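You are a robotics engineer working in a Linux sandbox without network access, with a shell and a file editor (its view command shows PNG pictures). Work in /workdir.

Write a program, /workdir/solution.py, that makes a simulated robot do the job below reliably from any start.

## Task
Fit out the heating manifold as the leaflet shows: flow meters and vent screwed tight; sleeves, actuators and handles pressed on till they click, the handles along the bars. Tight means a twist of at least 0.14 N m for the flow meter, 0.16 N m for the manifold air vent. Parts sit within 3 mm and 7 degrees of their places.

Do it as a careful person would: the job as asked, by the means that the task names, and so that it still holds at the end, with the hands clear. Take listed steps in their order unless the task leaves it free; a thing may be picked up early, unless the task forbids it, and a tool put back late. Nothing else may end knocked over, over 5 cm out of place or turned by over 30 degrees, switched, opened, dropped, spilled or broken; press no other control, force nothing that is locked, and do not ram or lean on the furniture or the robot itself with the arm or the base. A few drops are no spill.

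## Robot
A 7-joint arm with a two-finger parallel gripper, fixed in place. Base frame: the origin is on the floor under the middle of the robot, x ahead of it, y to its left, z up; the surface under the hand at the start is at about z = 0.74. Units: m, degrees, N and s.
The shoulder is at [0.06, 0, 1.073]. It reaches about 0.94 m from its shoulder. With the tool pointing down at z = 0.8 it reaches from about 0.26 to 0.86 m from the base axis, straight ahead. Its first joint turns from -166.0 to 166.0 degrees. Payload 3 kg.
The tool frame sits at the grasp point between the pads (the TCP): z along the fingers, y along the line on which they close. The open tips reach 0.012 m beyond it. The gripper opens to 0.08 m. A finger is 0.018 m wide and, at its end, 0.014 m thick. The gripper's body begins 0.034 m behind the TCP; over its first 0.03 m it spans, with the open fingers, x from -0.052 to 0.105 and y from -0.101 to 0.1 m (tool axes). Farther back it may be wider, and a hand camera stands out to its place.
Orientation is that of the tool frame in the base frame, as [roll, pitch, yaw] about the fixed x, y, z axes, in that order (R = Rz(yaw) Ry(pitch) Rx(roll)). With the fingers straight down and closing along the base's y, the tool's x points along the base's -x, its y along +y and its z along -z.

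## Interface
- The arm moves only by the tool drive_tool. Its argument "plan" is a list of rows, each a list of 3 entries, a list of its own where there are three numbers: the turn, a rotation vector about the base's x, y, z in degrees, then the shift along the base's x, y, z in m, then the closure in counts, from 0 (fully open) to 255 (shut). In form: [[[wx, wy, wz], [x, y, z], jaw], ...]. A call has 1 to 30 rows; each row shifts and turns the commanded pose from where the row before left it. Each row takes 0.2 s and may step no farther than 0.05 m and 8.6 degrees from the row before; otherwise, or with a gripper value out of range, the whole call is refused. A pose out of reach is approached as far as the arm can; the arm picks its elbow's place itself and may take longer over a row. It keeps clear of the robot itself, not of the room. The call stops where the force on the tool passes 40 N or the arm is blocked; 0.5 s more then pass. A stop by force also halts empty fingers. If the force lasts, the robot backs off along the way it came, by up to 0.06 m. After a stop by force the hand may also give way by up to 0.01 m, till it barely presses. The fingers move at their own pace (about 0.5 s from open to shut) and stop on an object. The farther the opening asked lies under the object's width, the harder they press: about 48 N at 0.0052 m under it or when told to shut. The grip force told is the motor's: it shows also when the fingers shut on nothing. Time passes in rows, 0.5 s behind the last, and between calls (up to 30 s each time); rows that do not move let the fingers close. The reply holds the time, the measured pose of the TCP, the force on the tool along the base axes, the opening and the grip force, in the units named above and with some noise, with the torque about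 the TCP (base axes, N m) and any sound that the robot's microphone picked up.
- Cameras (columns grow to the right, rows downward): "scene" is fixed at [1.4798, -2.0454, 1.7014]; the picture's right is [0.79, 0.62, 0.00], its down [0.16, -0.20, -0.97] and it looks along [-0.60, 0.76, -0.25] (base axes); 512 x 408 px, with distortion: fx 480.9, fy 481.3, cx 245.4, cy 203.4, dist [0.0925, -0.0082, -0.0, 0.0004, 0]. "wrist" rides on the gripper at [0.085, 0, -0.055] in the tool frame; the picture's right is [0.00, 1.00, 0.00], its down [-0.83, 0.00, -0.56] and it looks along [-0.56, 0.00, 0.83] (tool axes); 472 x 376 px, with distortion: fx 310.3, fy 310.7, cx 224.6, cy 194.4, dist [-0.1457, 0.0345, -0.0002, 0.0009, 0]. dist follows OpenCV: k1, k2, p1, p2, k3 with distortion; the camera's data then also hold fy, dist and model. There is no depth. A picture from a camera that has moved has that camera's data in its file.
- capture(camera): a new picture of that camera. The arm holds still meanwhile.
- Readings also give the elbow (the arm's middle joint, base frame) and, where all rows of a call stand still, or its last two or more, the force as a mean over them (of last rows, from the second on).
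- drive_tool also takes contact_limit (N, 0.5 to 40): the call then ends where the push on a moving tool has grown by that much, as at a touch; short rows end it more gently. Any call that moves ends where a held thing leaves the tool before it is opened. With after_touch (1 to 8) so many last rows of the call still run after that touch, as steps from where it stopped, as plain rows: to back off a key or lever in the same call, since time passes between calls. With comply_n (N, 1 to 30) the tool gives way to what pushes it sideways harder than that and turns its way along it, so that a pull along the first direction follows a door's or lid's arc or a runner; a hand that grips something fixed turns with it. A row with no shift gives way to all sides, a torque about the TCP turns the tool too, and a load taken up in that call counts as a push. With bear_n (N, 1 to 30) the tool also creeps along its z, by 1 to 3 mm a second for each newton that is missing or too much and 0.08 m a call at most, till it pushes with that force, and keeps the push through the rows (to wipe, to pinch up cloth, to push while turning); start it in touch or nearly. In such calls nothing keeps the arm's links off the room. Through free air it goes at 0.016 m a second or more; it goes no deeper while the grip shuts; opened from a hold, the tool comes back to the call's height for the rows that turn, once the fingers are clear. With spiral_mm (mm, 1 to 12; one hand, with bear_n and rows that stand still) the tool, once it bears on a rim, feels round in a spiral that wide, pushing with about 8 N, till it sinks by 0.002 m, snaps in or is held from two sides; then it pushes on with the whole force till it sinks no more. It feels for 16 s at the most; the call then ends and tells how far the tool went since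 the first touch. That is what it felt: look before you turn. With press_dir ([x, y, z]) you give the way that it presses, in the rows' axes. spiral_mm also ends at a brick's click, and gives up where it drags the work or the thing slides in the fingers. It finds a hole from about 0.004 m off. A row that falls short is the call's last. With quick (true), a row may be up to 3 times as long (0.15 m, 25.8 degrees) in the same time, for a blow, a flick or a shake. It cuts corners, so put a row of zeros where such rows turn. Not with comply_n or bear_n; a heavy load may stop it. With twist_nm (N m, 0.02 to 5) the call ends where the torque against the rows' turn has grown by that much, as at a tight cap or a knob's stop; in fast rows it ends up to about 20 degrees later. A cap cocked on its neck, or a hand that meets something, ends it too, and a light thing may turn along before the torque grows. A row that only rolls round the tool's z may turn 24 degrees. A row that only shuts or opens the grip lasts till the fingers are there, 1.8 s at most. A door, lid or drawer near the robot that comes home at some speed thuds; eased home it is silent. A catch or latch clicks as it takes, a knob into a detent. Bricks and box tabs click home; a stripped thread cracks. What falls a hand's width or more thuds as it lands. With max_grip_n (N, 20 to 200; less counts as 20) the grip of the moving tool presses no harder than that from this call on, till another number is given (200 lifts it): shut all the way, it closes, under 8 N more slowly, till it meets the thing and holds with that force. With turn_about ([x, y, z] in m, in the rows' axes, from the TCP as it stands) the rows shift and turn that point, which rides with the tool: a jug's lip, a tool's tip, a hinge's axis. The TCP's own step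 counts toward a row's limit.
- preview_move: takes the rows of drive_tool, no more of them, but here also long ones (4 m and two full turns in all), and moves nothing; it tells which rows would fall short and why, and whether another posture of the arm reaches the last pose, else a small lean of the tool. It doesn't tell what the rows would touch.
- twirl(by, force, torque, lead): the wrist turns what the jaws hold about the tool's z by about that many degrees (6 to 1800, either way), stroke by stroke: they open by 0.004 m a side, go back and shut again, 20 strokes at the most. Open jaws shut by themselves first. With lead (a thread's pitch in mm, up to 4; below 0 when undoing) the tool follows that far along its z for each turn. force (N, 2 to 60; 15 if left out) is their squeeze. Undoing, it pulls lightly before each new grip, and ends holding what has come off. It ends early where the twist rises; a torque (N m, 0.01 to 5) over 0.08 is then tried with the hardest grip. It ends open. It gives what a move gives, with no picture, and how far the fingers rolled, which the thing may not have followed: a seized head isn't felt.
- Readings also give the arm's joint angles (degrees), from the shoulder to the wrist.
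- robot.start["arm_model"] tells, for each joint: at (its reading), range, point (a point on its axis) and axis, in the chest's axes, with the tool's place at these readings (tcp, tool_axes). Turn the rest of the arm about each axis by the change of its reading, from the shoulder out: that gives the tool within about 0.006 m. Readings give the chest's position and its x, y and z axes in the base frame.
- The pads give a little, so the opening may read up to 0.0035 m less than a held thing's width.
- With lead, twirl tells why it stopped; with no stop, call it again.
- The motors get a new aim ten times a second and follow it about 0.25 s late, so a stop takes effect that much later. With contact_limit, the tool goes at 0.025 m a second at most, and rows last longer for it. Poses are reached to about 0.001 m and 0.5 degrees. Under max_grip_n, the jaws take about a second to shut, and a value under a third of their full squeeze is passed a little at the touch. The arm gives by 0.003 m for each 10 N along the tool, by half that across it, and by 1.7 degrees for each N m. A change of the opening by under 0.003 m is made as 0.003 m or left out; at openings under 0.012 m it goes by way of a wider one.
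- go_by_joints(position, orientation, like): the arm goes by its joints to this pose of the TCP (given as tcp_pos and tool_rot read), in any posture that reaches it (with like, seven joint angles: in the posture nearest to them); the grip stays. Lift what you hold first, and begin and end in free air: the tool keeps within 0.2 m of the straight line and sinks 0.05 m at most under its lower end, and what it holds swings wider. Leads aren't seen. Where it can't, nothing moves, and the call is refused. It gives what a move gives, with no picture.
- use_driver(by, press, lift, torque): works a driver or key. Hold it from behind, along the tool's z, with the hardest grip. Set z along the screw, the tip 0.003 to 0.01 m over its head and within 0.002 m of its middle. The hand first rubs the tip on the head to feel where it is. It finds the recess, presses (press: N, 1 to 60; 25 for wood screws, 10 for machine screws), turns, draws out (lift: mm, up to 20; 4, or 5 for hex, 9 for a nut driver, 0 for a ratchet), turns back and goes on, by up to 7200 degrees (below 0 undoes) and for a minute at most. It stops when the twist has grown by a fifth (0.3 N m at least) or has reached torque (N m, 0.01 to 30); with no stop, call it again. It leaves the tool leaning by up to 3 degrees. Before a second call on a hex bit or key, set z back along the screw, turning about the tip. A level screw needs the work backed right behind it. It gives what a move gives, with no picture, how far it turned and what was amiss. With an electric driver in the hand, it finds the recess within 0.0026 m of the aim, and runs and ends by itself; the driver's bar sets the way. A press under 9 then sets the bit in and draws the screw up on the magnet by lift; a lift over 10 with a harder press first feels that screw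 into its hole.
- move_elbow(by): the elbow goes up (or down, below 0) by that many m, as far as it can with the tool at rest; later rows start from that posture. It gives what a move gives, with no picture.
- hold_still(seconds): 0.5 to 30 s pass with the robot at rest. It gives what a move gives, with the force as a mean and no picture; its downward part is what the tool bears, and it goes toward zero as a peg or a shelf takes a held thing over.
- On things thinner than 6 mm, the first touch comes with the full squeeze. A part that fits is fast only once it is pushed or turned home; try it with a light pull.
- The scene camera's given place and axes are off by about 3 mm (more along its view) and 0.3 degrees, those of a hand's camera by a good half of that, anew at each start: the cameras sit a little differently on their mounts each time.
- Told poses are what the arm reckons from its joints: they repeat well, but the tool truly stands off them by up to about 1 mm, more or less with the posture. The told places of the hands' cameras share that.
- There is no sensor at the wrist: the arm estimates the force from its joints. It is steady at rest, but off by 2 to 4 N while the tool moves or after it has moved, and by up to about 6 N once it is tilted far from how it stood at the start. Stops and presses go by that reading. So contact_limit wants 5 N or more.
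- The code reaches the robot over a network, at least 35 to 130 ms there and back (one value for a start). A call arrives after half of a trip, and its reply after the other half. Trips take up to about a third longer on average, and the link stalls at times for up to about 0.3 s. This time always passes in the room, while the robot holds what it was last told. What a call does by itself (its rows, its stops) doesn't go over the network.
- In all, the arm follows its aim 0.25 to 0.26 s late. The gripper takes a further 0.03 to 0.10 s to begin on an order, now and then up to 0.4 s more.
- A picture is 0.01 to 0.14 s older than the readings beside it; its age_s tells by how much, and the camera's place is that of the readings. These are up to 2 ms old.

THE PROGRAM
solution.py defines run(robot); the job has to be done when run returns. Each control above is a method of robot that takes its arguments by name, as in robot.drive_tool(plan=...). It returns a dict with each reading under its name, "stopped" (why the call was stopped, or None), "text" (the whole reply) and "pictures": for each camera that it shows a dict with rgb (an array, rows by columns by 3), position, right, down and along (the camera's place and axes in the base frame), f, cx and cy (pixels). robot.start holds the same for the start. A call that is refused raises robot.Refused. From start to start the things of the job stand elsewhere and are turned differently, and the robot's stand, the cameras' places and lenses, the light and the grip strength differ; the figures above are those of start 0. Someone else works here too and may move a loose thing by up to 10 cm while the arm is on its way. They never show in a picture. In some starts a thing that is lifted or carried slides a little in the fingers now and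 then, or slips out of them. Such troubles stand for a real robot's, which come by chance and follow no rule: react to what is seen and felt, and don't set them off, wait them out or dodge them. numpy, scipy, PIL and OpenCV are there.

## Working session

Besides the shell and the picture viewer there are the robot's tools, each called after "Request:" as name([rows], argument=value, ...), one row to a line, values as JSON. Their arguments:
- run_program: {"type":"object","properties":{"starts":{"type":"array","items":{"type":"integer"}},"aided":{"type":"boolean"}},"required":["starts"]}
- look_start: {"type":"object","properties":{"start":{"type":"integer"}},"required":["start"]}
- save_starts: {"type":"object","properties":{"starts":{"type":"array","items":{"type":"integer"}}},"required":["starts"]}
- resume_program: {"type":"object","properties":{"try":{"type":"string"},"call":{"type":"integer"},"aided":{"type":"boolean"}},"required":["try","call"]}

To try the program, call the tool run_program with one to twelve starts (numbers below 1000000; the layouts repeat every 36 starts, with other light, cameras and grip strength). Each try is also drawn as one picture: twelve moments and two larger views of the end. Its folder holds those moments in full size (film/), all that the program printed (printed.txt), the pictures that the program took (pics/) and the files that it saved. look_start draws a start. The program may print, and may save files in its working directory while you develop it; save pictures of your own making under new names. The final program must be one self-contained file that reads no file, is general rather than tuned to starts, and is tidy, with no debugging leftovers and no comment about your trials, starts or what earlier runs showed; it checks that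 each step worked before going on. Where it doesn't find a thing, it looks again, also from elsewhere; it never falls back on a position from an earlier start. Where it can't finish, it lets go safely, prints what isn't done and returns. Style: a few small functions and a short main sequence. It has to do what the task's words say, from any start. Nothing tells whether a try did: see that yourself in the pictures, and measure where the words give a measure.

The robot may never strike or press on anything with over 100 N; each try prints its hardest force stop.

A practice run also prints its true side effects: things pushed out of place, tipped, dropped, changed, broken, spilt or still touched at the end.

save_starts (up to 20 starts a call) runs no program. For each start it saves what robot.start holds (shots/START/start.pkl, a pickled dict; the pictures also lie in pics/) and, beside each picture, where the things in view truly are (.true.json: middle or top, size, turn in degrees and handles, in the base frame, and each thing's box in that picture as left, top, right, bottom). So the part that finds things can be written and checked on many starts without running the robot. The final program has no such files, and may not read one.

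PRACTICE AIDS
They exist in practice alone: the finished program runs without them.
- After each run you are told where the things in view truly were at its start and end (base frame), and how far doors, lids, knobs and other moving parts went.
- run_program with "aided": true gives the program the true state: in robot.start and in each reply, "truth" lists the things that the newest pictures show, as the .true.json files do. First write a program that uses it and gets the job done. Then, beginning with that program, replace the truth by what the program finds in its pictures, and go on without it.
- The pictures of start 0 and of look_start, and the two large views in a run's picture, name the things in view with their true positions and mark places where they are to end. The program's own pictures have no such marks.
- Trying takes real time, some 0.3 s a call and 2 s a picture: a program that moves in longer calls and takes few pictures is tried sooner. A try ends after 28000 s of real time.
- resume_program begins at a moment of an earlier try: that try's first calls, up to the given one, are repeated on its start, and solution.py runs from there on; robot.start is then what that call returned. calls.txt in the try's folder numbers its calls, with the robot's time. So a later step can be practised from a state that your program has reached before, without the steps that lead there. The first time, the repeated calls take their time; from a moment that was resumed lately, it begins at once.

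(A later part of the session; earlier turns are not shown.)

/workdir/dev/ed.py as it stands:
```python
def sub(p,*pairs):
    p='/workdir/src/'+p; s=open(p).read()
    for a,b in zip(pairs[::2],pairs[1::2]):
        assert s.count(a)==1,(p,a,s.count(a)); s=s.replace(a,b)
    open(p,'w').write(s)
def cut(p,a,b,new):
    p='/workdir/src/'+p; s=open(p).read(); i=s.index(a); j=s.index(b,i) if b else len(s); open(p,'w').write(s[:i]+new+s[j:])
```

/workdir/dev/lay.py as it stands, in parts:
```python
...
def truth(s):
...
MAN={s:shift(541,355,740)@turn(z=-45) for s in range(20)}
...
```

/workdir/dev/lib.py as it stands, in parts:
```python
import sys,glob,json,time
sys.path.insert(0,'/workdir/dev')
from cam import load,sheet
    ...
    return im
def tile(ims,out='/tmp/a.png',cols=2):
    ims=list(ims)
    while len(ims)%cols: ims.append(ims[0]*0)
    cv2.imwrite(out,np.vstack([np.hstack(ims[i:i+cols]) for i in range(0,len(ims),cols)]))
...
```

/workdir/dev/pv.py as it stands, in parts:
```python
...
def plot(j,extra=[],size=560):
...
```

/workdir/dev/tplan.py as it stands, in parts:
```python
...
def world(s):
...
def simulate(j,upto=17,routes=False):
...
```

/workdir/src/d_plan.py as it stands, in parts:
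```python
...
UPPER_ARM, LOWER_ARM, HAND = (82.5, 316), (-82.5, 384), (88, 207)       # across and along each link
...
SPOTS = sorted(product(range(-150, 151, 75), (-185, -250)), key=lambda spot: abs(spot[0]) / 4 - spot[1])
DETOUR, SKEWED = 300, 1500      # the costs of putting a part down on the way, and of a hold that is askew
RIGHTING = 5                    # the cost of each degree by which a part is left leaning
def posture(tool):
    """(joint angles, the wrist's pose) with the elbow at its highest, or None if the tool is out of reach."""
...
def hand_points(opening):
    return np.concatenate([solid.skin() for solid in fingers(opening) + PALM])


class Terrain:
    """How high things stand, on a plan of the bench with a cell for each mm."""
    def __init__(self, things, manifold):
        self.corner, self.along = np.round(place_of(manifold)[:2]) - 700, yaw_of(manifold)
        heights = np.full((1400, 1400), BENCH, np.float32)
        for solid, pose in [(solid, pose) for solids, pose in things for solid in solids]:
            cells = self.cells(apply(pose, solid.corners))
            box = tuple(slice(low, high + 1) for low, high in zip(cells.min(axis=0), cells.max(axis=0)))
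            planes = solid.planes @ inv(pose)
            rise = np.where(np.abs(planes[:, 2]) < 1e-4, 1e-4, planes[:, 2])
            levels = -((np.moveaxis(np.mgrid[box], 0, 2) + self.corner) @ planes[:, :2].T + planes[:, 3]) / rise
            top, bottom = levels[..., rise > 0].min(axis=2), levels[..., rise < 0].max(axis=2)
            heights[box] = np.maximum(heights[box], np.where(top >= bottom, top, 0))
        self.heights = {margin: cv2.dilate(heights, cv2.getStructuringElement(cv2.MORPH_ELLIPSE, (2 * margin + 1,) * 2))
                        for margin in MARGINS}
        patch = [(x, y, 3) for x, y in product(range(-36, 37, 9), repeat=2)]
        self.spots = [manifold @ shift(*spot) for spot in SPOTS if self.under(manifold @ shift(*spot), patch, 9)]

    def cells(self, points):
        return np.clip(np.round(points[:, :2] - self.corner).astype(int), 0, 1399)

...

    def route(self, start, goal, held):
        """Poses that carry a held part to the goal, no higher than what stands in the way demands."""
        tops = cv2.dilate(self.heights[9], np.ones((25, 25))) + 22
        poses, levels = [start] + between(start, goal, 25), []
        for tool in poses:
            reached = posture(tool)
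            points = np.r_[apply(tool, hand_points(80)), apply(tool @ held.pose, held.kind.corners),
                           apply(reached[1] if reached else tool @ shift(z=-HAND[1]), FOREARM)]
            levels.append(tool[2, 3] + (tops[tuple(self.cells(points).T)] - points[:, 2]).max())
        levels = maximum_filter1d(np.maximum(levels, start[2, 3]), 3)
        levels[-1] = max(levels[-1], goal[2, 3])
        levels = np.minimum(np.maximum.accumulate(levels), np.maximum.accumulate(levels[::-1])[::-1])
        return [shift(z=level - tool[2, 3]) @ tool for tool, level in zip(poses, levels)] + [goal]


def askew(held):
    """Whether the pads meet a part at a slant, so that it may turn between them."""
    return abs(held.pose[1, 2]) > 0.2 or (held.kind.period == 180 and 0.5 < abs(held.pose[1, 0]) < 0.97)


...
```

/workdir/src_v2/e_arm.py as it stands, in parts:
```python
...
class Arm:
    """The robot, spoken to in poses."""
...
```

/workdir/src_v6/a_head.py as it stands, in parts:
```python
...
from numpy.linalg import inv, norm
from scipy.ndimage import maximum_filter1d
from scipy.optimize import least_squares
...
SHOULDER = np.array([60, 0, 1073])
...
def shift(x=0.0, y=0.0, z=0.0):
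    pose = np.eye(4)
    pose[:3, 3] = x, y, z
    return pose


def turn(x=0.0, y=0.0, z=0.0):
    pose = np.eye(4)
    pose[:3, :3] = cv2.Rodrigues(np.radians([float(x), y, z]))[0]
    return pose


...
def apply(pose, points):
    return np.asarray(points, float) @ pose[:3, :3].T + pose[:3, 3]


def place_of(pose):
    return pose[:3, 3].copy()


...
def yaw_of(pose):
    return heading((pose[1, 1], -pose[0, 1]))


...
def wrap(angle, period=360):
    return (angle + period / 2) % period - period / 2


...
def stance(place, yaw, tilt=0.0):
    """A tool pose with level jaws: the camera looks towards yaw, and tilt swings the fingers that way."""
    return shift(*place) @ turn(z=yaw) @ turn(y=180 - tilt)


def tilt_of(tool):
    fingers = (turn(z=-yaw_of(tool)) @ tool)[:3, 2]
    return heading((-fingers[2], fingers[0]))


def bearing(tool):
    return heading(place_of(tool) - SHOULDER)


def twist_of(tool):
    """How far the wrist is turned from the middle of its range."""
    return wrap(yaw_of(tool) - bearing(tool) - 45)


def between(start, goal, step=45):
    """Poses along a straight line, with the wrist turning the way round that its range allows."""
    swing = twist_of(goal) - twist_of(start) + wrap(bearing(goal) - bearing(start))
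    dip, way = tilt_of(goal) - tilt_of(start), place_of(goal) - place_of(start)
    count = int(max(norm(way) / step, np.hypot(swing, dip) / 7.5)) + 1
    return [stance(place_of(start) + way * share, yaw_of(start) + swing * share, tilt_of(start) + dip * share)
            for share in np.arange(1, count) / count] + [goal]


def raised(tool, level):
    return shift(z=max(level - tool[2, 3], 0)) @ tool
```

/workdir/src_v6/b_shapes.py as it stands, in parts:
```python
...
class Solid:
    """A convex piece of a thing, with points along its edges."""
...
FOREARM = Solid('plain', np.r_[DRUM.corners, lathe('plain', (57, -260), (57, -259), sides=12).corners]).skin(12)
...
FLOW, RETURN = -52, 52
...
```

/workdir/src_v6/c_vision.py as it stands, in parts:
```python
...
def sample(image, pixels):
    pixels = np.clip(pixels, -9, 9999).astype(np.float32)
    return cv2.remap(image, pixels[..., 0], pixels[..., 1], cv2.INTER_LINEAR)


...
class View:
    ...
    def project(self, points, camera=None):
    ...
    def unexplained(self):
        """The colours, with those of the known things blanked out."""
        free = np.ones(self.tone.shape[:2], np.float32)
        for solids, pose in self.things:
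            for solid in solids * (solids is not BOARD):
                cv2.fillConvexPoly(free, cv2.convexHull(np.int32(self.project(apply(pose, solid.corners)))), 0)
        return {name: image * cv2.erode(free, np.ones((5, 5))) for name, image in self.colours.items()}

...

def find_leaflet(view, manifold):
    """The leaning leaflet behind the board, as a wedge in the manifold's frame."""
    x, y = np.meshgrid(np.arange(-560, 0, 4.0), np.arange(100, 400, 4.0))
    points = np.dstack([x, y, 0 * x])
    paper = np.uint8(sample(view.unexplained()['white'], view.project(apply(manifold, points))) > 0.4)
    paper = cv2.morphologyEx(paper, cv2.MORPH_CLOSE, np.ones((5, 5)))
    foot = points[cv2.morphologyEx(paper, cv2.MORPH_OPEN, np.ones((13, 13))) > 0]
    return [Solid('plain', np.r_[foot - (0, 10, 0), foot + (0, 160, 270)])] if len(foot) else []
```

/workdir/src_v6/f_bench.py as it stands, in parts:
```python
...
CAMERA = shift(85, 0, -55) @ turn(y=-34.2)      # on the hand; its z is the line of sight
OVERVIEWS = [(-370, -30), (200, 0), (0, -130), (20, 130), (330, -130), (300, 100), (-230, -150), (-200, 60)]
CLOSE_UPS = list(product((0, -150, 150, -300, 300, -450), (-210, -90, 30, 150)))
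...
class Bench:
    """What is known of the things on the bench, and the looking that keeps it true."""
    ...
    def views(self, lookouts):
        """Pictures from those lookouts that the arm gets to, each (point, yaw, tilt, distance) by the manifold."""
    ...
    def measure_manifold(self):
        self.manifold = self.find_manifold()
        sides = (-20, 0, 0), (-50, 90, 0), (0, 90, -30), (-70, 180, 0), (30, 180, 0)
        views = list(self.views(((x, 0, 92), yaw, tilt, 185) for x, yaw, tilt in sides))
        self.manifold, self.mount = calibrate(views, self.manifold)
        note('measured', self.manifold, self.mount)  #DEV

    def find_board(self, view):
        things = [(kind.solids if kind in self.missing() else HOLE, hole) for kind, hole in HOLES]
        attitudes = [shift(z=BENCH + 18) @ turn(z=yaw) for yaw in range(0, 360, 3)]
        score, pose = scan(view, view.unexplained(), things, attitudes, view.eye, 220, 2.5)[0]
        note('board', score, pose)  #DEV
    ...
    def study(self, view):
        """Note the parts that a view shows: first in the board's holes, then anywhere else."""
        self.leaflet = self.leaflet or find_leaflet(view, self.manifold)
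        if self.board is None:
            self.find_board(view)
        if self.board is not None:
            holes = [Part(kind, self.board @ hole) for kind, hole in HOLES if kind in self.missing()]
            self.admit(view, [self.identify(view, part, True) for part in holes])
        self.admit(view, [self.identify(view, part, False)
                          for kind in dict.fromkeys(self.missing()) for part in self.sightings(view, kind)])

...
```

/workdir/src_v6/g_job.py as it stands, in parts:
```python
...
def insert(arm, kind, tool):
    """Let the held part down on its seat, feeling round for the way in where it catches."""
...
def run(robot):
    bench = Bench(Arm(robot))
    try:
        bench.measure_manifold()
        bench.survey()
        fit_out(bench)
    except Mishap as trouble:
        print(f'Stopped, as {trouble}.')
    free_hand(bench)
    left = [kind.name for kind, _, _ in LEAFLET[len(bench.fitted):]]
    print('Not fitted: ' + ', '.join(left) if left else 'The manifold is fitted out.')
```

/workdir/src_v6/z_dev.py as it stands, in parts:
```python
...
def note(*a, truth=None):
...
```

```bash
cd /workdir; cp -r src src_v7; cd dev; cat > /tmp/e1.py <<'EOF'
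import sys; sys.path.insert(0,'/workdir/dev')
from ed import *
cut('a_head.py','def between(','def raised(','''def between(start, goal, step=45, via=()):
    """Poses along straight lines by way of the given points, with the wrist turning the way that its range allows."""
    swing = twist_of(goal) - twist_of(start) + wrap(bearing(goal) - bearing(start))
    dip, points = tilt_of(goal) - tilt_of(start), np.array([place_of(start), *via, place_of(goal)])
    lengths = np.r_[0, norm(np.diff(points, axis=0), axis=1).cumsum()]
    count = int(max(lengths[-1] / step, np.hypot(swing, dip) / 7.5)) + 1
    return [stance([np.interp(share * lengths[-1], lengths, axis) for axis in points.T],
                   yaw_of(start) + swing * share, tilt_of(start) + dip * share)
            for share in np.arange(1, count) / count] + [goal]


''')
sub('a_head.py','import maximum_filter1d','import grey_closing, maximum_filter1d')
sub('d_plan.py','''        self.corner, self.along = np.round(place_of(manifold)[:2]) - 700, yaw_of(manifold)
''','''        self.manifold, self.corner, self.along = manifold, np.round(place_of(manifold)[:2]) - 700, yaw_of(manifold)
''',
'''DETOUR, SKEWED =''','''LANES = (-200, -160, -120, 120, 160, 200)       # along the bars, so far from the manifold's middle
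DETOUR, SKEWED =''')
cut('d_plan.py','    def route(','def askew(','''    def skim(self, poses, held, tops):
        """The poses set just so high that the arm and the held part clear the tops, and how many are out of reach."""
        levels, reached = [], [posture(tool) for tool in poses]
        for tool, joints in zip(poses, reached):
            points = np.r_[apply(tool, hand_points(80)), apply(tool @ held.pose, held.kind.corners),
                           apply(joints[1] if joints else tool @ shift(z=-HAND[1]), FOREARM)]
            levels.append(tool[2, 3] + (tops[tuple(self.cells(points).T)] - points[:, 2]).max())
        levels = maximum_filter1d(levels, 3)
        levels[[0, -1]] = np.maximum(levels[[0, -1]], [poses[0][2, 3], poses[-1][2, 3]])
        poses = [shift(z=level - tool[2, 3]) @ tool for tool, level in zip(poses, grey_closing(levels, 5))]
        return poses, reached.count(None)

    def hazard(self, poses, held):
        """A measure of how likely a part dropped on this way would end in the manifold, out of reach or on the floor."""
        points = np.array([apply(tool @ held.pose, (0, 0, 0)) for tool in poses])
        x, y, fall = apply(inv(self.manifold), points).T
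        aside = np.hypot(np.maximum(np.abs(x + 40) - 174, 0), np.maximum(np.abs(y) - RETURN, 0))
        room = np.min([aside, 900 - norm((points - SHOULDER)[:, :2], axis=1), y + 330], axis=0).clip(0)
        return (0.03 + np.exp(-room / (15 + fall ** 2 / 200)))[1:] @ norm(np.diff(points, axis=0), axis=1)

    def route(self, start, goal, held):
        """Poses that carry a held part to the goal: low over the bench, and round the manifold rather than over it."""
        tops = cv2.dilate(self.heights[9], np.ones((25, 25))) + 22
        x, _, z = apply(inv(self.manifold), place_of(goal))
        detours = {((end, -y, z), (end, y, z), (x, y, z))[first:]
                   for y in LANES for end in (-150 - abs(y), 70 + abs(y)) for first in range(4)}
        ways = [self.skim([start] + between(start, goal, 25, [apply(self.manifold, point) for point in via]), held, tops)
                for via in sorted(detours)]
        return min(ways, key=lambda way: self.hazard(way[0], held) + 200 * way[1])[0] + [goal]


''')
EOF
python3 /tmp/e1.py; cat > troute.py <<'EOF'
from tplan import *
import matplotlib; matplotlib.use('Agg'); import matplotlib.pyplot as plt
old={}; exec('\n'.join(open('/workdir/src_v7/'+f).read() for f in ('a_head.py','b_shapes.py','d_plan.py')),old)
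def leaf(s):
    for t in truth(s):
        if 'leaflet' in t['name']: return t
s=int(sys.argv[1]); j=world(s); print(leaf(s))
j.leaflet=[Solid('plain',[(x,y,z) for x in (-480,-60) for y,z in ((165,0),(400,0),(335,270))])]
fig,ax=plt.subplots(2,1,figsize=(11,11)); orig=Terrain.route; tot=[0,0]
def route(t,a,b,h):
    t0=time.time(); r=orig(t,a,b,h); dt=time.time()-t0; o=old['Terrain'].route(t,a,b,h)
    for k,rr in enumerate((o,r)):
        P=np.array([apply(inv(t.manifold)@p@h.pose,(0,0,0)) for p in rr]); ax[k].plot(P[:,0],P[:,1],'k-',lw=.4); ax[k].scatter(P[:,0],P[:,1],c=P[:,2],vmin=0,vmax=170,cmap='jet',s=14); tot[k]+=t.hazard(rr,h)
    print('%.1fs %.0f>%.0f'%(dt,t.hazard(o,h),t.hazard(r,h)),end=' ')
    return r
Terrain.route=route
simulate(j,17,True); print(tot)
for a in ax:
    a.set_aspect('equal'); a.set_xlim(-500,450); a.set_ylim(-300,260)
    for y in (-52,52): a.add_patch(plt.Rectangle((-213,y-16),347,32,fill=False))
plt.tight_layout(); plt.savefig('/tmp/a.png',dpi=80)
EOF
python3 troute.py 4 | cut -c1-250
```

```text
Traceback (most recent call last):
  File "/workdir/dev/troute.py", line 2, in <module>
    import matplotlib; matplotlib.use('Agg'); import matplotlib.pyplot as plt
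    ^^^^^^^^^^^^^^^^^
ModuleNotFoundError: No module named 'matplotlib'
```

View /tmp/a.png

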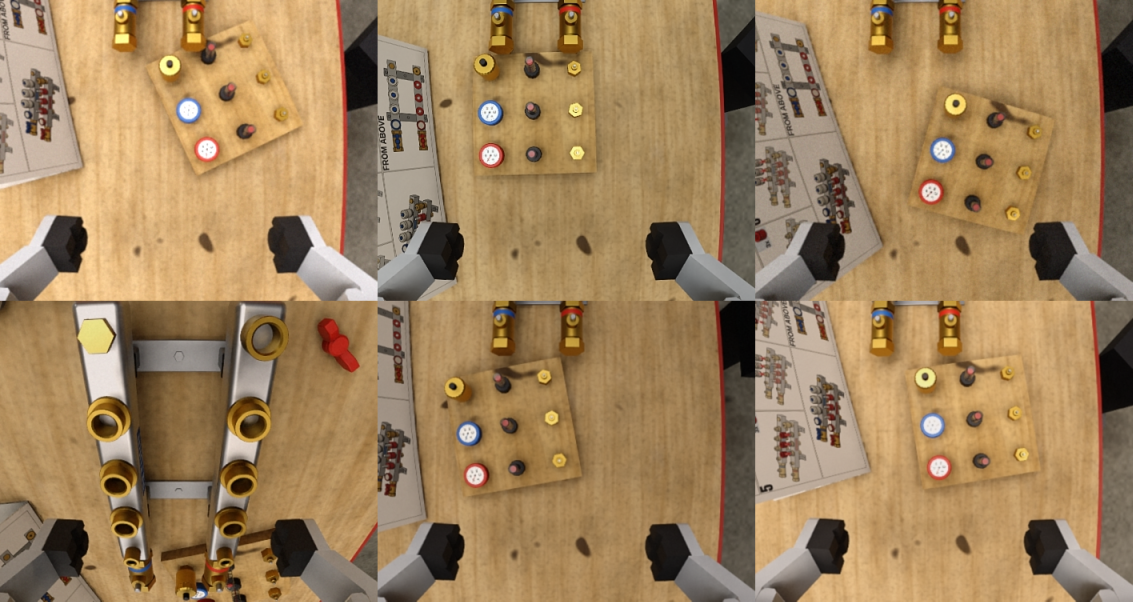

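```bash
cd /workdir/dev; cat > troute.py <<'EOF'
from tplan import *
old={}; exec('\n'.join(open('/workdir/src_v7/'+f).read() for f in ('a_head.py','b_shapes.py','d_plan.py')),old)
def leaf(s):
    for t in truth(s):
        if 'leaflet' in t['name']: return t
s=int(sys.argv[1]); j=world(s); print(leaf(s))
j.leaflet=[Solid('plain',[(x,y,z) for x in (-480,-60) for y,z in ((165,0),(400,0),(335,270))])]
ims=[np.full((560,950,3),255,np.uint8) for _ in range(2)]; orig=Terrain.route; tot=[0,0]
px=lambda p:(int(p[0]+500),int(260-p[1]))
def route(t,a,b,h):
    t0=time.time(); r=orig(t,a,b,h); dt=time.time()-t0; o=old['Terrain'].route(t,a,b,h)
    for k,rr in enumerate((o,r)):
        P=np.array([apply(inv(t.manifold)@p@h.pose,(0,0,0)) for p in rr]); tot[k]+=t.hazard(rr,h)
        for p,q in zip(P,P[1:]): cv2.line(ims[k],px(p),px(q),(150,150,150),1)
        for p in P: cv2.circle(ims[k],px(p),4,cv2.applyColorMap(np.uint8([[np.clip(p[2]*1.5,0,255)]]),cv2.COLORMAP_JET)[0,0].tolist(),-1)
    print('%.1fs %.0f>%.0f'%(dt,t.hazard(o,h),t.hazard(r,h)),end=' ')
    return r
Terrain.route=route
simulate(j,17,True); print(tot)
for a in ims:
    for y in (-52,52): cv2.rectangle(a,px((-213,y-16)),px((134,y+16)),(0,0,0),1)
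cv2.imwrite('/tmp/a.png',np.vstack(ims))
EOF
python3 troute.py 4 | cut -c1-250
```

```text
{'name': 'manifold leaflet', 'centre': [0.414, 0.783, 0.873], 'size': [0.42, 0.193, 0.265], 'yaw': -42.0, 'tilt': 0, 'foot_top_z': [0.74, 1.005]}
0.7s 28>25 *han(20>20 l0):127 [124, 124, 124, 108, 88, 88, 88, 83, 83, 83, 58]
0.8s 351>221 ins [73, 73, 70, 70, 55, 52, 52, 52, 52, 52, 55, 73, 73, 73, 73, 73, 81, 113, 126, 144, 144, 144, 144, 144, 144, 144, 167, 167]
0.8s 347>227 ins [91, 91, 91, 91, 91, 91, 73, 70, 70, 70, 52, 52, 52, 52, 52, 52, 58, 73, 73, 81, 113, 126, 144, 144, 144, 144, 144, 144, 144, 167, 167]
0.8s 297>219 ins [70, 70, 70, 70, 70, 70, 70, 55, 55, 55, 55, 55, 55, 55, 81, 97, 126, 144, 144, 144, 144, 144, 144, 144, 167, 167]
0.7s 312>116 met [104, 104, 95, 81, 81, 81, 81, 81, 81, 81, 81, 81, 81, 81, 81, 81, 84, 84, 84, 84, 113, 126, 143, 155, 155, 178, 178]
0.8s 271>117 met [81, 81, 81, 81, 81, 81, 81, 81, 81, 81, 81, 81, 63, 63, 63, 63, 63, 63, 84, 84, 84, 131, 131, 143, 155, 155, 178, 178]
0.8s 230>116 met [81, 81, 81, 81, 81, 81, 81, 81, 81, 81, 81, 81, 81, 63, 63, 63, 63, 63, 63, 81, 131, 131, 143, 155, 155, 178, 178]
0.7s 477>120 ven [82, 82, 82, 82, 82, 82, 82, 82, 82, 82, 82, 82, 82, 82, 64, 64, 64, 64, 64, 64, 85, 85, 85, 85, 85, 85, 85, 85, 98, 126, 144, 156, 156, 179, 179]
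0.8s 198>139 sle [63, 63, 63, 63, 75, 75, 75, 75, 75, 75, 75, 75, 75, 67, 67, 67, 67, 67, 67, 131, 136, 176, 196, 196, 196, 196, 192]
0.7s 241>151 sle [124, 124, 124, 124, 85, 83, 83, 75, 75, 75, 75, 75, 75, 75, 75, 75, 83, 83, 83, 83, 83, 131, 136, 176, 176, 196, 196, 196, 192]
0.8s 293>141 sle [80, 80, 75, 75, 75, 75, 75, 75, 75, 75, 75, 75, 75, 75, 79, 79, 79, 79, 79, 79, 79, 131, 136, 176, 176, 196, 196, 196, 192]
0.7s 125>123 act [139, 139, 139, 139, 142, 147, 147, 147, 160, 160, 170, 170, 170, 170, 170, 170, 170, 184, 184]
0.7s 161>123 act(-10>-10 l0):80 [58, 58, 58, 58, 74, 112, 126, 149, 149, 164, 166, 188, 190, 190, 185]
0.8s 260>161 act(-10>-10 l0):91 [57, 57, 57, 57, 57, 57, 57, 57, 57, 68, 74, 114, 128, 128, 144, 174, 180, 180, 180, 180, 187, 189, 189, 184]
0.8s 208>175 the [70, 70, 70, 70, 70, 70, 70, 80, 107, 121, 122, 122, 126, 126, 126, 126, 129, 168, 169, 169, 167]
0.8s 200>119 the [70, 70, 70, 70, 70, 70, 70, 70, 70, 70, 70, 70, 70, 70, 70, 70, 70, 70, 70, 95, 131, 131, 131, 144, 146, 167, 167]
0.8s 449>219 han [37, 37, 37, 37, 37, 37, 37, 37, 37, 37, 37, 37, 55, 55, 58, 58, 58, 58, 58, 58, 58, 58, 58, 58, 94, 98, 139, 139, 139, 142, 142, 142, 142, 142, 152, 152]
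0.7s 170>99 han [37, 37, 37, 37, 37, 37, 37, 37, 37, 94, 96, 126, 139, 139, 142, 152, 152]
[np.float64(4617.019871184536), np.float64(2613.6557291190857)]
```

View /tmp/a.png

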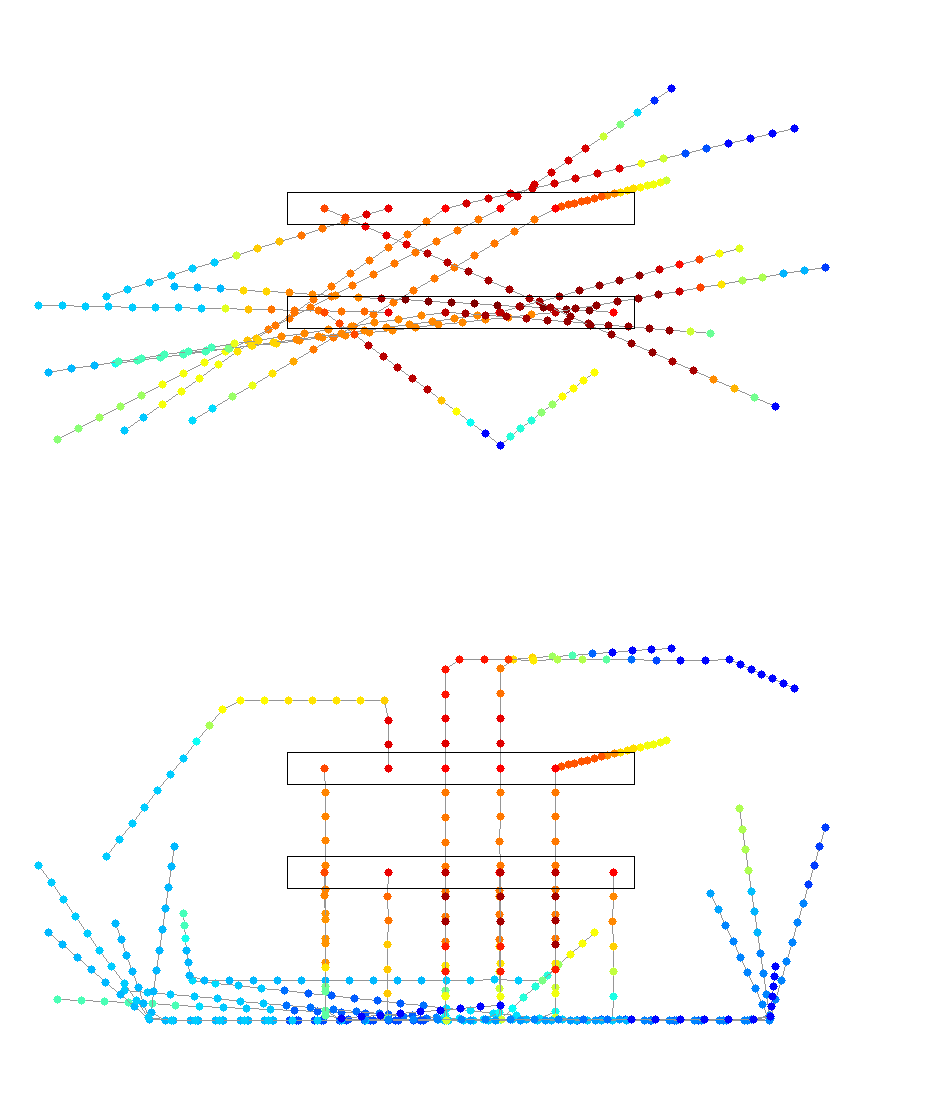

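```bash
cd /workdir/dev; cat > /tmp/e2.py <<'EOF'
import sys; sys.path.insert(0,'/workdir/dev')
from ed import *
cut('c_vision.py','def find_leaflet(',None,'''def find_leaflet(views, manifold):
    """The leaning leaflet behind the board, as a wedge in the manifold's frame."""
    x, y = np.meshgrid(np.arange(-640, 60, 4.0), np.arange(100, 400, 4.0))
    points, paper = np.dstack([x, y, 0 * x]), np.zeros(x.shape, np.uint8)
    for view in views:
        paper |= sample(view.unexplained()['white'], view.project(apply(manifold, points))) > 0.4
    paper = cv2.morphologyEx(paper, cv2.MORPH_CLOSE, np.ones((5, 5)))
    foot = points[cv2.morphologyEx(paper, cv2.MORPH_OPEN, np.ones((15, 15))) > 0]
    return [Solid('plain', np.r_[foot - (0, 10, 0), foot + (0, 160, 270)])] if len(foot) else []
''')
sub('f_bench.py','''        self.leaflet = self.leaflet or find_leaflet(view, self.manifold)
''','',
'''        note('measured', self.manifold, self.mount)  #DEV
''','''        note('measured', self.manifold, self.mount)  #DEV

    def measure_leaflet(self):
        self.leaflet = find_leaflet(self.views(((x, y, 0), 180, -34.2, 420) for x, y in LEAFLET_VIEWS), self.manifold)
        note('leaflet', *[s.corners[s.corners[:, 2] == 0][ConvexHull(s.corners[s.corners[:, 2] == 0][:, :2]).vertices, :2].astype(int).tolist() for s in self.leaflet])  #DEV
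''',
'''OVERVIEWS = [''','''LEAFLET_VIEWS = [(-370, -30), (-150, 60), (-370, 60)]
OVERVIEWS = [''')
sub('g_job.py','''        bench.measure_manifold()
''','''        bench.measure_manifold()
        bench.measure_leaflet()
''')
EOF
python3 /tmp/e2.py; cat > x_leaf.py <<'EOF'
def _run(robot):
    bench = Bench(Arm(robot)); bench.measure_manifold(); bench.measure_leaflet()
    for t in robot.start['truth'] + _STATE['truth']:
        if 'leaflet' in t['name']:
            p = inv(bench.manifold) @ shift(*np.multiply(t['centre'], 1000)) @ turn(z=t['yaw'])
            print('true', apply(p, [(-210, -96, 0), (210, -96, 0), (210, 96, 0), (-210, 96, 0)])[:, :2].round().astype(int).tolist()); break
    for s in bench.leaflet:
        f = s.corners[s.corners[:, 2] == 0][:, :2]
        print('seen', cv2.approxPolyDP(cv2.convexHull(np.float32(f)), 5, True)[:, 0].astype(int).tolist())
EOF
cd ..; python3 dev/build.py dev/x_leaf.py; cat dev/build.py | head -30; python3 - <<'EOF'
import sys; sys.path.insert(0,'/workdir/dev')
from lay import *
for s in range(20):
    for t in truth(s):
        if 'leaflet' in t['name']:
            p = inv(MAN[s]) @ shift(*np.multiply(t['centre'], 1000)) @ turn(z=t['yaw'])
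            print(s, apply(p, [(-210, -96, 0), (210, -96, 0)])[:, :2].round().astype(int).tolist()); break
EOF
```

```text
1432 lines
import glob,sys
final=len(sys.argv)>1 and sys.argv[1]=='final'
s=''.join(open(f).read() for f in sorted(glob.glob('/workdir/src/[a-y]_*.py')))
if final: s=''.join(l for l in s.splitlines(True) if '#DEV' not in l)
else:
    s+=open('/workdir/src/z_dev.py').read()
    for f in sys.argv[1:]: s+=open(f).read()
compile(s,'solution.py','exec'); open('/workdir/solution.py','w').write(s); print(len(s.splitlines()),'lines')
0 [[-476, 128], [-74, 250]]
2 [[-545, 145], [-127, 189]]
3 [[-519, 182], [-103, 240]]
4 [[-597, 106], [-178, 128]]
5 [[-526, 214], [-106, 199]]
7 [[-595, 159], [-176, 188]]
10 [[-499, 210], [-79, 202]]
11 [[-462, 219], [-43, 248]]
12 [[-552, 194], [-135, 238]]
```

```bash
cd /workdir; sed -i 's/np.arange(100, 400, 4.0)/np.arange(80, 400, 4.0)/' src/c_vision.py; python3 dev/build.py dev/x_leaf.py
```

```text
1432 lines
```

Request:
run_program(starts=[4,11,21,22,27,28,9,16], aided=true)

```text
start 4: the program ran to its end; ended at 35 s after 28 calls; force stops 0; side effects: none; picture: runs/029_start4/film.png
truly, at the start (base frame, m): valve actuator middle [0.715, 0.293, 0.767], turned -16.0 degrees; locking sleeve middle [0.638, 0.154, 0.755], turned -29.0 degrees; valve actuator middle [0.784, 0.355, 0.767], turned -68.0 degrees; locking sleeve middle [0.718, 0.194, 0.755], turned -41.0 degrees; valve actuator middle [0.842, 0.24, 0.767], turned -54.0 degrees; locking sleeve middle [0.766, 0.12, 0.755], turned -18.0 degrees; red butterfly handle middle [0.528, 0.209, 0.751], turned -15.0 degrees; blue butterfly handle middle [0.632, 0.057, 0.751], turned -25.0 degrees; drilled parts board middle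 [0.196, 0.554, 0.749], turned -37.0 degrees
truly, at the end (base frame, m): valve insert middle [0.101, 0.541, 0.761], turned -37.0 degrees; valve insert middle [0.21, 0.459, 0.761], turned -3.0 degrees; red thermometer middle [0.183, 0.649, 0.757], turned -37.0 degrees; blue thermometer middle [0.237, 0.608, 0.757], turned -37.0 degrees; flow meter middle [0.142, 0.595, 0.777], turned -37.0 degrees; flow meter middle [0.196, 0.554, 0.777], turned -37.0 degrees; flow meter middle [0.251, 0.513, 0.777], turned -37.0 degrees; manifold air vent middle [0.292, 0.567, 0.778], turned -37.0 degrees; manifold leaflet middle [0.414, 0.783, 0.873], turned -42.0 degrees; drilled parts board middle [0.196, 0.554, 0.749], turned -37.0 degrees
true [[-596, 105], [-176, 127], [-186, 319], [-606, 297]]
seen [[-124, 294], [-212, 374], [-292, 386], [-504, 386], [-640, 246], [-640, 154], [-596, 102], [-176, 122], [-132, 194]]
real 76 s

start 11: the program ran to its end; ended at 38 s after 29 calls; force stops 0; side effects: none; picture: runs/029_start11/film.png
truly, at the start (base frame, m): valve insert middle [0.177, 0.656, 0.761], turned -58.0 degrees; valve insert middle [0.212, 0.598, 0.761], turned -41.0 degrees; valve insert middle [0.248, 0.54, 0.761], turned -24.0 degrees; red thermometer middle [0.293, 0.727, 0.757], turned -58.0 degrees; blue thermometer middle [0.328, 0.669, 0.757], turned -58.0 degrees; valve actuator middle [0.795, 0.383, 0.767], turned -41.0 degrees; flow meter middle [0.235, 0.691, 0.777], turned -58.0 degrees; locking sleeve middle [0.52, 0.202, 0.755], turned -28.0 degrees; valve actuator middle [0.76, 0.241, 0.767], turned -63.0 degrees; flow meter middle [0.27, 0.633, 0.777], turned -58.0 degrees; locking sleeve middle [0.806, 0.2,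 0.755], turned -50.0 degrees; valve actuator middle [0.894, 0.262, 0.767], turned -58.0 degrees; flow meter middle [0.306, 0.575, 0.777], turned -58.0 degrees; locking sleeve middle [0.792, 0.103, 0.755], turned -55.0 degrees; manifold air vent middle [0.364, 0.611, 0.778], turned -58.0 degrees; red butterfly handle middle [0.555, 0.077, 0.751], turned -11.0 degrees
truly, at the end (base frame, m): valve insert middle [0.177, 0.656, 0.761], turned -58.0 degrees; valve insert middle [0.212, 0.598, 0.761], turned -41.0 degrees; valve insert middle [0.248, 0.54, 0.761], turned -24.0 degrees; red thermometer middle [0.293, 0.727, 0.757], turned -58.0 degrees; blue thermometer middle [0.328, 0.669, 0.757], turned -58.0 degrees; valve actuator middle [0.795, 0.383, 0.767], turned -41.0 degrees; flow meter middle [0.235, 0.691, 0.777], turned -58.0 degrees; locking sleeve middle [0.52, 0.202, 0.755], turned -28.0 degrees; valve actuator middle [0.76, 0.241, 0.767], turned -63.0 degrees; flow meter middle [0.27, 0.633, 0.777], turned -58.0 degrees; locking sleeve middle [0.806, 0.2, 0.755], turned -50.0 degrees; valve actuator middle [0.894, 0.262, 0.767], turned -58.0 degrees; flow meter middle [0.306, 0.575, 0.777], turned -58.0 degrees; locking sleeve middle [0.792, 0.103, 0.755], turned -55.0 degrees; manifold air vent middle [0.364, 0.611, 0.778], turned -58.0 degrees; red butterfly handle middle [0.555, 0.077, 0.751], turned -11.0 degrees
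seen [[-16, 386], [-496, 386], [-496, 354], [-460, 222], [-360, 218], [-44, 242], [-16, 350]]
real 78 s

start 21: the program ran to its end; ended at 37 s after 29 calls; force stops 0; side effects: none; picture: runs/029_start21/film.png
truly, at the start (base frame, m): red thermometer middle [0.231, 0.562, 0.757], turned -20.0 degrees; blue thermometer middle [0.295, 0.539, 0.757], turned -20.0 degrees; valve actuator middle [0.768, 0.42, 0.767], turned -15.0 degrees; flow meter middle [0.207, 0.498, 0.777], turned -20.0 degrees; locking sleeve middle [0.68, 0.275, 0.755], turned -67.0 degrees; valve actuator middle [0.819, 0.355, 0.767], turned -76.0 degrees; flow meter middle [0.271, 0.475, 0.777], turned -20.0 degrees; locking sleeve middle [0.743, 0.333, 0.755], turned -7.0 degrees; valve actuator middle [0.818, 0.236, 0.767], turned -36.0 degrees; flow meter middle [0.335, 0.452, 0.777], turned -20.0 degrees; locking sleeve middle [0.724, 0.14, 0.755], turned -8.0 degrees; red butterfly handle middle [0.601, 0.117, 0.751], turned -14.0 degrees; blue butterfly handle middle [0.827, 0.149, 0.751], turned -48.0 degrees
truly, at the end (base frame, m): valve insert middle [0.248, 0.411, 0.761], turned -3.0 degrees; valve insert middle [0.312, 0.388, 0.761], turned 14.0 degrees; red thermometer middle [0.231, 0.562, 0.757], turned -20.0 degrees; blue thermometer middle [0.295, 0.539, 0.757], turned -20.0 degrees; valve actuator middle [0.768, 0.42, 0.767], turned -15.0 degrees; flow meter middle [0.207, 0.498, 0.777], turned -20.0 degrees; locking sleeve middle [0.68, 0.275, 0.755], turned -67.0 degrees; valve actuator middle [0.819, 0.355, 0.767], turned -76.0 degrees; flow meter middle [0.271, 0.475, 0.777], turned -20.0 degrees; locking sleeve middle [0.743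, 0.333, 0.755], turned -7.0 degrees; valve actuator middle [0.818, 0.236, 0.767], turned -36.0 degrees; flow meter middle [0.335, 0.452, 0.777], turned -20.0 degrees; locking sleeve middle [0.724, 0.14, 0.755], turned -8.0 degrees; manifold air vent middle [0.358, 0.515, 0.778], turned -20.0 degrees; red butterfly handle middle [0.601, 0.117, 0.751], turned -14.0 degrees; blue butterfly handle middle [0.827, 0.149, 0.751], turned -48.0 degrees
seen [[56, 386], [-452, 386], [-452, 350], [-412, 146], [-340, 142], [12, 234], [56, 358]]
real 81 s

start 22: the program ran to its end; ended at 40 s after 28 calls; force stops 0; side effects: none; picture: runs/029_start22/film.png
truly, at the start (base frame, m): valve insert middle [0.237, 0.571, 0.761], turned -43.0 degrees; valve insert middle [0.286, 0.525, 0.761], turned -26.0 degrees; valve insert middle [0.336, 0.478, 0.761], turned -9.0 degrees; red thermometer middle [0.331, 0.67, 0.757], turned -43.0 degrees; blue thermometer middle [0.38, 0.623, 0.757], turned -43.0 degrees; valve actuator middle [0.713, 0.333, 0.767], turned -70.0 degrees; flow meter middle [0.284, 0.621, 0.777], turned -43.0 degrees; locking sleeve middle [0.693, 0.196, 0.755], turned -45.0 degrees; valve actuator middle [0.807, 0.337, 0.767], turned -74.0 degrees; flow meter middle [0.333, 0.574, 0.777], turned -43.0 degrees; locking sleeve middle [0.748, 0.167, 0.755], turned -58.0 degrees; valve actuator middle [0.817, 0.19, 0.767], turned -36.0 degrees; flow meter middle [0.382, 0.527, 0.777], turned -43.0 degrees; locking sleeve middle [0.781, 0.11, 0.755], turned -14.0 degrees; manifold air vent middle [0.429, 0.576, 0.778], turned -43.0 degrees; red butterfly handle middle [0.639, 0.128, 0.751], turned -56.0 degrees
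truly, at the end (base frame, m): valve insert middle [0.237, 0.571, 0.761], turned -43.0 degrees; valve insert middle [0.286, 0.525, 0.761], turned -26.0 degrees; valve insert middle [0.336, 0.478, 0.761], turned -9.0 degrees; red thermometer middle [0.331, 0.67, 0.757], turned -43.0 degrees; blue thermometer middle [0.38, 0.623, 0.757], turned -43.0 degrees; valve actuator middle [0.713, 0.333, 0.767], turned -70.0 degrees; flow meter middle [0.284, 0.621, 0.777], turned -43.0 degrees; locking sleeve middle [0.693, 0.196, 0.755], turned -45.0 degrees; valve actuator middle [0.807, 0.337, 0.767], turned -74.0 degrees; flow meter middle [0.333, 0.574, 0.777], turned -43.0 degrees; locking sleeve middle [0.748, 0.167, 0.755], turned -58.0 degrees; valve actuator middle [0.817, 0.19, 0.767], turned -36.0 degrees; flow meter middle [0.382, 0.527, 0.777], turned -43.0 degrees; locking sleeve middle [0.781, 0.11, 0.755], turned -14.0 degrees; manifold air vent middle [0.429, 0.576, 0.778], turned -43.0 degrees; red butterfly handle middle [0.639, 0.128, 0.751], turned -56.0 degrees
seen [[-164, 298], [-208, 386], [-512, 386], [-640, 254], [-640, 182], [-604, 150], [-520, 150], [-180, 194], [-164, 226]]
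real 87 s

start 27: the program ran to its end; ended at 38 s after 28 calls; force stops 0; side effects: none; picture: runs/029_start27/film.png
truly, at the start (base frame, m): red thermometer middle [0.222, 0.642, 0.757], turned -60.0 degrees; blue thermometer middle [0.256, 0.583, 0.757], turned -60.0 degrees; valve actuator middle [0.76, 0.317, 0.767], turned -63.0 degrees; flow meter middle [0.163, 0.609, 0.777], turned -60.0 degrees; locking sleeve middle [0.701, 0.374, 0.755], turned -40.0 degrees; valve actuator middle [0.843, 0.308, 0.767], turned -39.0 degrees; flow meter middle [0.197, 0.55, 0.777], turned -60.0 degrees; locking sleeve middle [0.676, 0.205, 0.755], turned -14.0 degrees; valve actuator middle [0.869, 0.196, 0.767], turned -34.0 degrees; flow meter middle [0.231, 0.491, 0.777], turned -60.0 degrees; locking sleeve middle [0.743, 0.18, 0.755], turned -22.0 degrees; manifold air vent middle [0.29, 0.524, 0.778], turned -60.0 degrees; red butterfly handle middle [0.565, 0.163, 0.751], turned 2.0 degrees; blue butterfly handle middle [0.596, 0.081, 0.751], turned -76.0 degrees
truly, at the end (base frame, m): valve insert middle [0.104, 0.575, 0.761], turned -60.0 degrees; valve insert middle [0.138, 0.516, 0.761], turned -43.0 degrees; red thermometer middle [0.222, 0.642, 0.757], turned -60.0 degrees; blue thermometer middle [0.256, 0.583, 0.757], turned -60.0 degrees; valve actuator middle [0.76, 0.317, 0.767], turned -63.0 degrees; flow meter middle [0.163, 0.609, 0.777], turned -60.0 degrees; locking sleeve middle [0.701, 0.374, 0.755], turned -40.0 degrees; valve actuator middle [0.843, 0.308, 0.767], turned -39.0 degrees; flow meter middle [0.197, 0.55, 0.777], turned -60.0 degrees; locking sleeve middle [0.676, 0.205, 0.755], turned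 -14.0 degrees; valve actuator middle [0.869, 0.196, 0.767], turned -34.0 degrees; flow meter middle [0.231, 0.491, 0.777], turned -60.0 degrees; locking sleeve middle [0.743, 0.18, 0.755], turned -22.0 degrees; manifold air vent middle [0.29, 0.524, 0.778], turned -60.0 degrees; red butterfly handle middle [0.565, 0.163, 0.751], turned 2.0 degrees; blue butterfly handle middle [0.596, 0.081, 0.751], turned -76.0 degrees
seen [[-116, 302], [-164, 386], [-508, 386], [-640, 250], [-640, 150], [-556, 70], [-456, 70], [-136, 198], [-116, 242]]
real 85 s

start 28: the program ran to its end; ended at 35 s after 27 calls; force stops 0; side effects: none; picture: runs/029_start28/film.png
truly, at the start (base frame, m): valve insert middle [0.55, 0.395, 0.761], turned -79.0 degrees; valve insert middle [0.563, 0.328, 0.761], turned -62.0 degrees; valve insert middle [0.575, 0.261, 0.761], turned -45.0 degrees; red thermometer middle [0.684, 0.42, 0.757], turned -79.0 degrees; blue thermometer middle [0.696, 0.353, 0.757], turned -79.0 degrees; valve actuator middle [0.703, -0.174, 0.767], turned -108.0 degrees; flow meter middle [0.617, 0.407, 0.777], turned -79.0 degrees; locking sleeve middle [0.581, -0.157, 0.755], turned -103.0 degrees; valve actuator middle [0.735, -0.265, 0.767], turned -106.0 degrees; flow meter middle [0.63, 0.34, 0.777], turned -79.0 degrees; locking sleeve middle [0.563, -0.243, 0.755], turned -92.0 degrees; valve actuator middle [0.655, -0.277, 0.767], turned -120.0 degrees; flow meter middle [0.642, 0.274, 0.777], turned -79.0 degrees; locking sleeve middle [0.593, -0.342, 0.755], turned -72.0 degrees; manifold air vent middle [0.709, 0.286, 0.778], turned -79.0 degrees; red butterfly handle middle [0.5, -0.186, 0.751], turned -71.0 degrees
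truly, at the end (base frame, m): valve insert middle [0.55, 0.395, 0.761], turned -79.0 degrees; valve insert middle [0.563, 0.328, 0.761], turned -62.0 degrees; valve insert middle [0.575, 0.261, 0.761], turned -45.0 degrees; red thermometer middle [0.684, 0.42, 0.757], turned -79.0 degrees; blue thermometer middle [0.696, 0.353, 0.757], turned -79.0 degrees; valve actuator middle [0.703, -0.174, 0.767], turned -108.0 degrees; flow meter middle [0.617, 0.407, 0.777], turned -79.0 degrees; locking sleeve middle [0.581, -0.157, 0.755], turned -103.0 degrees; valve actuator middle [0.735, -0.265, 0.767], turned -106.0 degrees; flow meter middle [0.63, 0.34, 0.777], turned -79.0 degrees; locking sleeve middle [0.563, -0.243, 0.755], turned -92.0 degrees; valve actuator middle [0.655, -0.277, 0.767], turned -120.0 degrees; flow meter middle [0.642, 0.274, 0.777], turned -79.0 degrees; locking sleeve middle [0.593, -0.342, 0.755], turned -72.0 degrees; manifold air vent middle [0.709, 0.286, 0.778], turned -79.0 degrees; red butterfly handle middle [0.5, -0.186, 0.751], turned -71.0 degrees
seen [[-56, 374], [-296, 386], [-512, 386], [-524, 366], [-524, 302], [-484, 198], [-392, 202], [-92, 242], [-64, 250]]
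real 76 s

start 9: the program ran to its end; ended at 40 s after 31 calls; force stops 0; side effects: none; picture: runs/029_start9/film.png
truly, at the start (base frame, m): valve insert middle [0.573, 0.3, 0.761], turned -78.0 degrees; valve insert middle [0.587, 0.234, 0.761], turned -61.0 degrees; valve insert middle [0.602, 0.167, 0.761], turned -44.0 degrees; red thermometer middle [0.706, 0.329, 0.757], turned -78.0 degrees; blue thermometer middle [0.72, 0.263, 0.757], turned -78.0 degrees; valve actuator middle [0.817, -0.276, 0.767], turned -62.0 degrees; flow meter middle [0.639, 0.315, 0.777], turned -78.0 degrees; locking sleeve middle [0.705, -0.28, 0.755], turned -63.0 degrees; valve actuator middle [0.82, -0.409, 0.767], turned -62.0 degrees; flow meter middle [0.654, 0.248, 0.777], turned -78.0 degrees; locking sleeve middle [0.645, -0.297, 0.755], turned -92.0 degrees; valve actuator middle [0.734, -0.394, 0.767], turned -96.0 degrees; flow meter middle [0.668, 0.182, 0.777], turned -78.0 degrees; locking sleeve middle [0.56, -0.494, 0.755], turned -53.0 degrees; manifold air vent middle [0.735, 0.196, 0.778], turned -78.0 degrees; red butterfly handle middle [0.505, -0.215, 0.751], turned -112.0 degrees
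truly, at the end (base frame, m): valve insert middle [0.573, 0.3, 0.761], turned -78.0 degrees; valve insert middle [0.587, 0.234, 0.761], turned -61.0 degrees; valve insert middle [0.602, 0.167, 0.761], turned -44.0 degrees; red thermometer middle [0.706, 0.329, 0.757], turned -78.0 degrees; blue thermometer middle [0.72, 0.263, 0.757], turned -78.0 degrees; valve actuator middle [0.817, -0.276, 0.767], turned -62.0 degrees; flow meter middle [0.639, 0.315, 0.777], turned -78.0 degrees; locking sleeve middle [0.705, -0.28, 0.755], turned -63.0 degrees; valve actuator middle [0.82, -0.409, 0.767], turned -62.0 degrees; flow meter middle [0.654, 0.248, 0.777], turned -78.0 degrees; locking sleeve middle [0.645, -0.297, 0.755], turned -92.0 degrees; valve actuator middle [0.734, -0.394, 0.767], turned -96.0 degrees; flow meter middle [0.668, 0.182, 0.777], turned -78.0 degrees; locking sleeve middle [0.56, -0.494, 0.755], turned -53.0 degrees; manifold air vent middle [0.735, 0.196, 0.778], turned -78.0 degrees; red butterfly handle middle [0.505, -0.215, 0.751], turned -112.0 degrees
seen [[-76, 386], [-536, 386], [-536, 334], [-504, 158], [-156, 158], [-84, 274]]
real 85 s

start 16: the program ran to its end; ended at 35 s after 28 calls; force stops 0; side effects: none; picture: runs/029_start16/film.png
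truly, at the start (base frame, m): valve insert middle [0.188, 0.6, 0.761], turned -17.0 degrees; valve insert middle [0.253, 0.58, 0.761], turned 0.0 degrees; valve insert middle [0.318, 0.56, 0.761], turned 17.0 degrees; red thermometer middle [0.227, 0.73, 0.757], turned -17.0 degrees; blue thermometer middle [0.292, 0.71, 0.757], turned -17.0 degrees; valve actuator middle [0.736, 0.438, 0.767], turned -48.0 degrees; flow meter middle [0.207, 0.665, 0.777], turned -17.0 degrees; locking sleeve middle [0.594, 0.242, 0.755], turned -79.0 degrees; valve actuator middle [0.786, 0.359, 0.767], turned -20.0 degrees; flow meter middle [0.272, 0.645, 0.777], turned -17.0 degrees; locking sleeve middle [0.639, 0.322, 0.755], turned -28.0 degrees; valve actuator middle [0.814, 0.238, 0.767], turned -25.0 degrees; flow meter middle [0.337, 0.625, 0.777], turned -17.0 degrees; locking sleeve middle [0.637, 0.195, 0.755], turned -16.0 degrees; manifold air vent middle [0.357, 0.69, 0.778], turned -17.0 degrees; red butterfly handle middle [0.436, 0.243, 0.751], turned -50.0 degrees
truly, at the end (base frame, m): valve insert middle [0.188, 0.6, 0.761], turned -17.0 degrees; valve insert middle [0.253, 0.58, 0.761], turned 0.0 degrees; valve insert middle [0.318, 0.56, 0.761], turned 17.0 degrees; red thermometer middle [0.227, 0.73, 0.757], turned -17.0 degrees; blue thermometer middle [0.292, 0.71, 0.757], turned -17.0 degrees; valve actuator middle [0.736, 0.438, 0.767], turned -48.0 degrees; flow meter middle [0.207, 0.665, 0.777], turned -17.0 degrees; locking sleeve middle [0.594, 0.242, 0.755], turned -79.0 degrees; valve actuator middle [0.786, 0.359, 0.767], turned -20.0 degrees; flow meter middle [0.272, 0.645, 0.777], turned -17.0 degrees; locking sleeve middle [0.639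, 0.322, 0.755], turned -28.0 degrees; valve actuator middle [0.814, 0.238, 0.767], turned -25.0 degrees; flow meter middle [0.337, 0.625, 0.777], turned -17.0 degrees; locking sleeve middle [0.637, 0.195, 0.755], turned -16.0 degrees; manifold air vent middle [0.357, 0.69, 0.778], turned -17.0 degrees; red butterfly handle middle [0.436, 0.243, 0.751], turned -50.0 degrees
seen [[-148, 386], [-504, 386], [-576, 302], [-576, 242], [-556, 210], [-480, 210], [-148, 286]]
real 79 s
```

```bash
cd /workdir; sed -i 's/np.arange(80, 400, 4.0)/np.arange(40, 400, 4.0)/' src/c_vision.py; python3 dev/build.py; awk 'length>120 && !/#DEV/ {print FILENAME": "FNR": "length}' src/[a-y]*.py
```

```text
1423 lines
src/d_plan.py: 117: 121
src/d_plan.py: 130: 121
```

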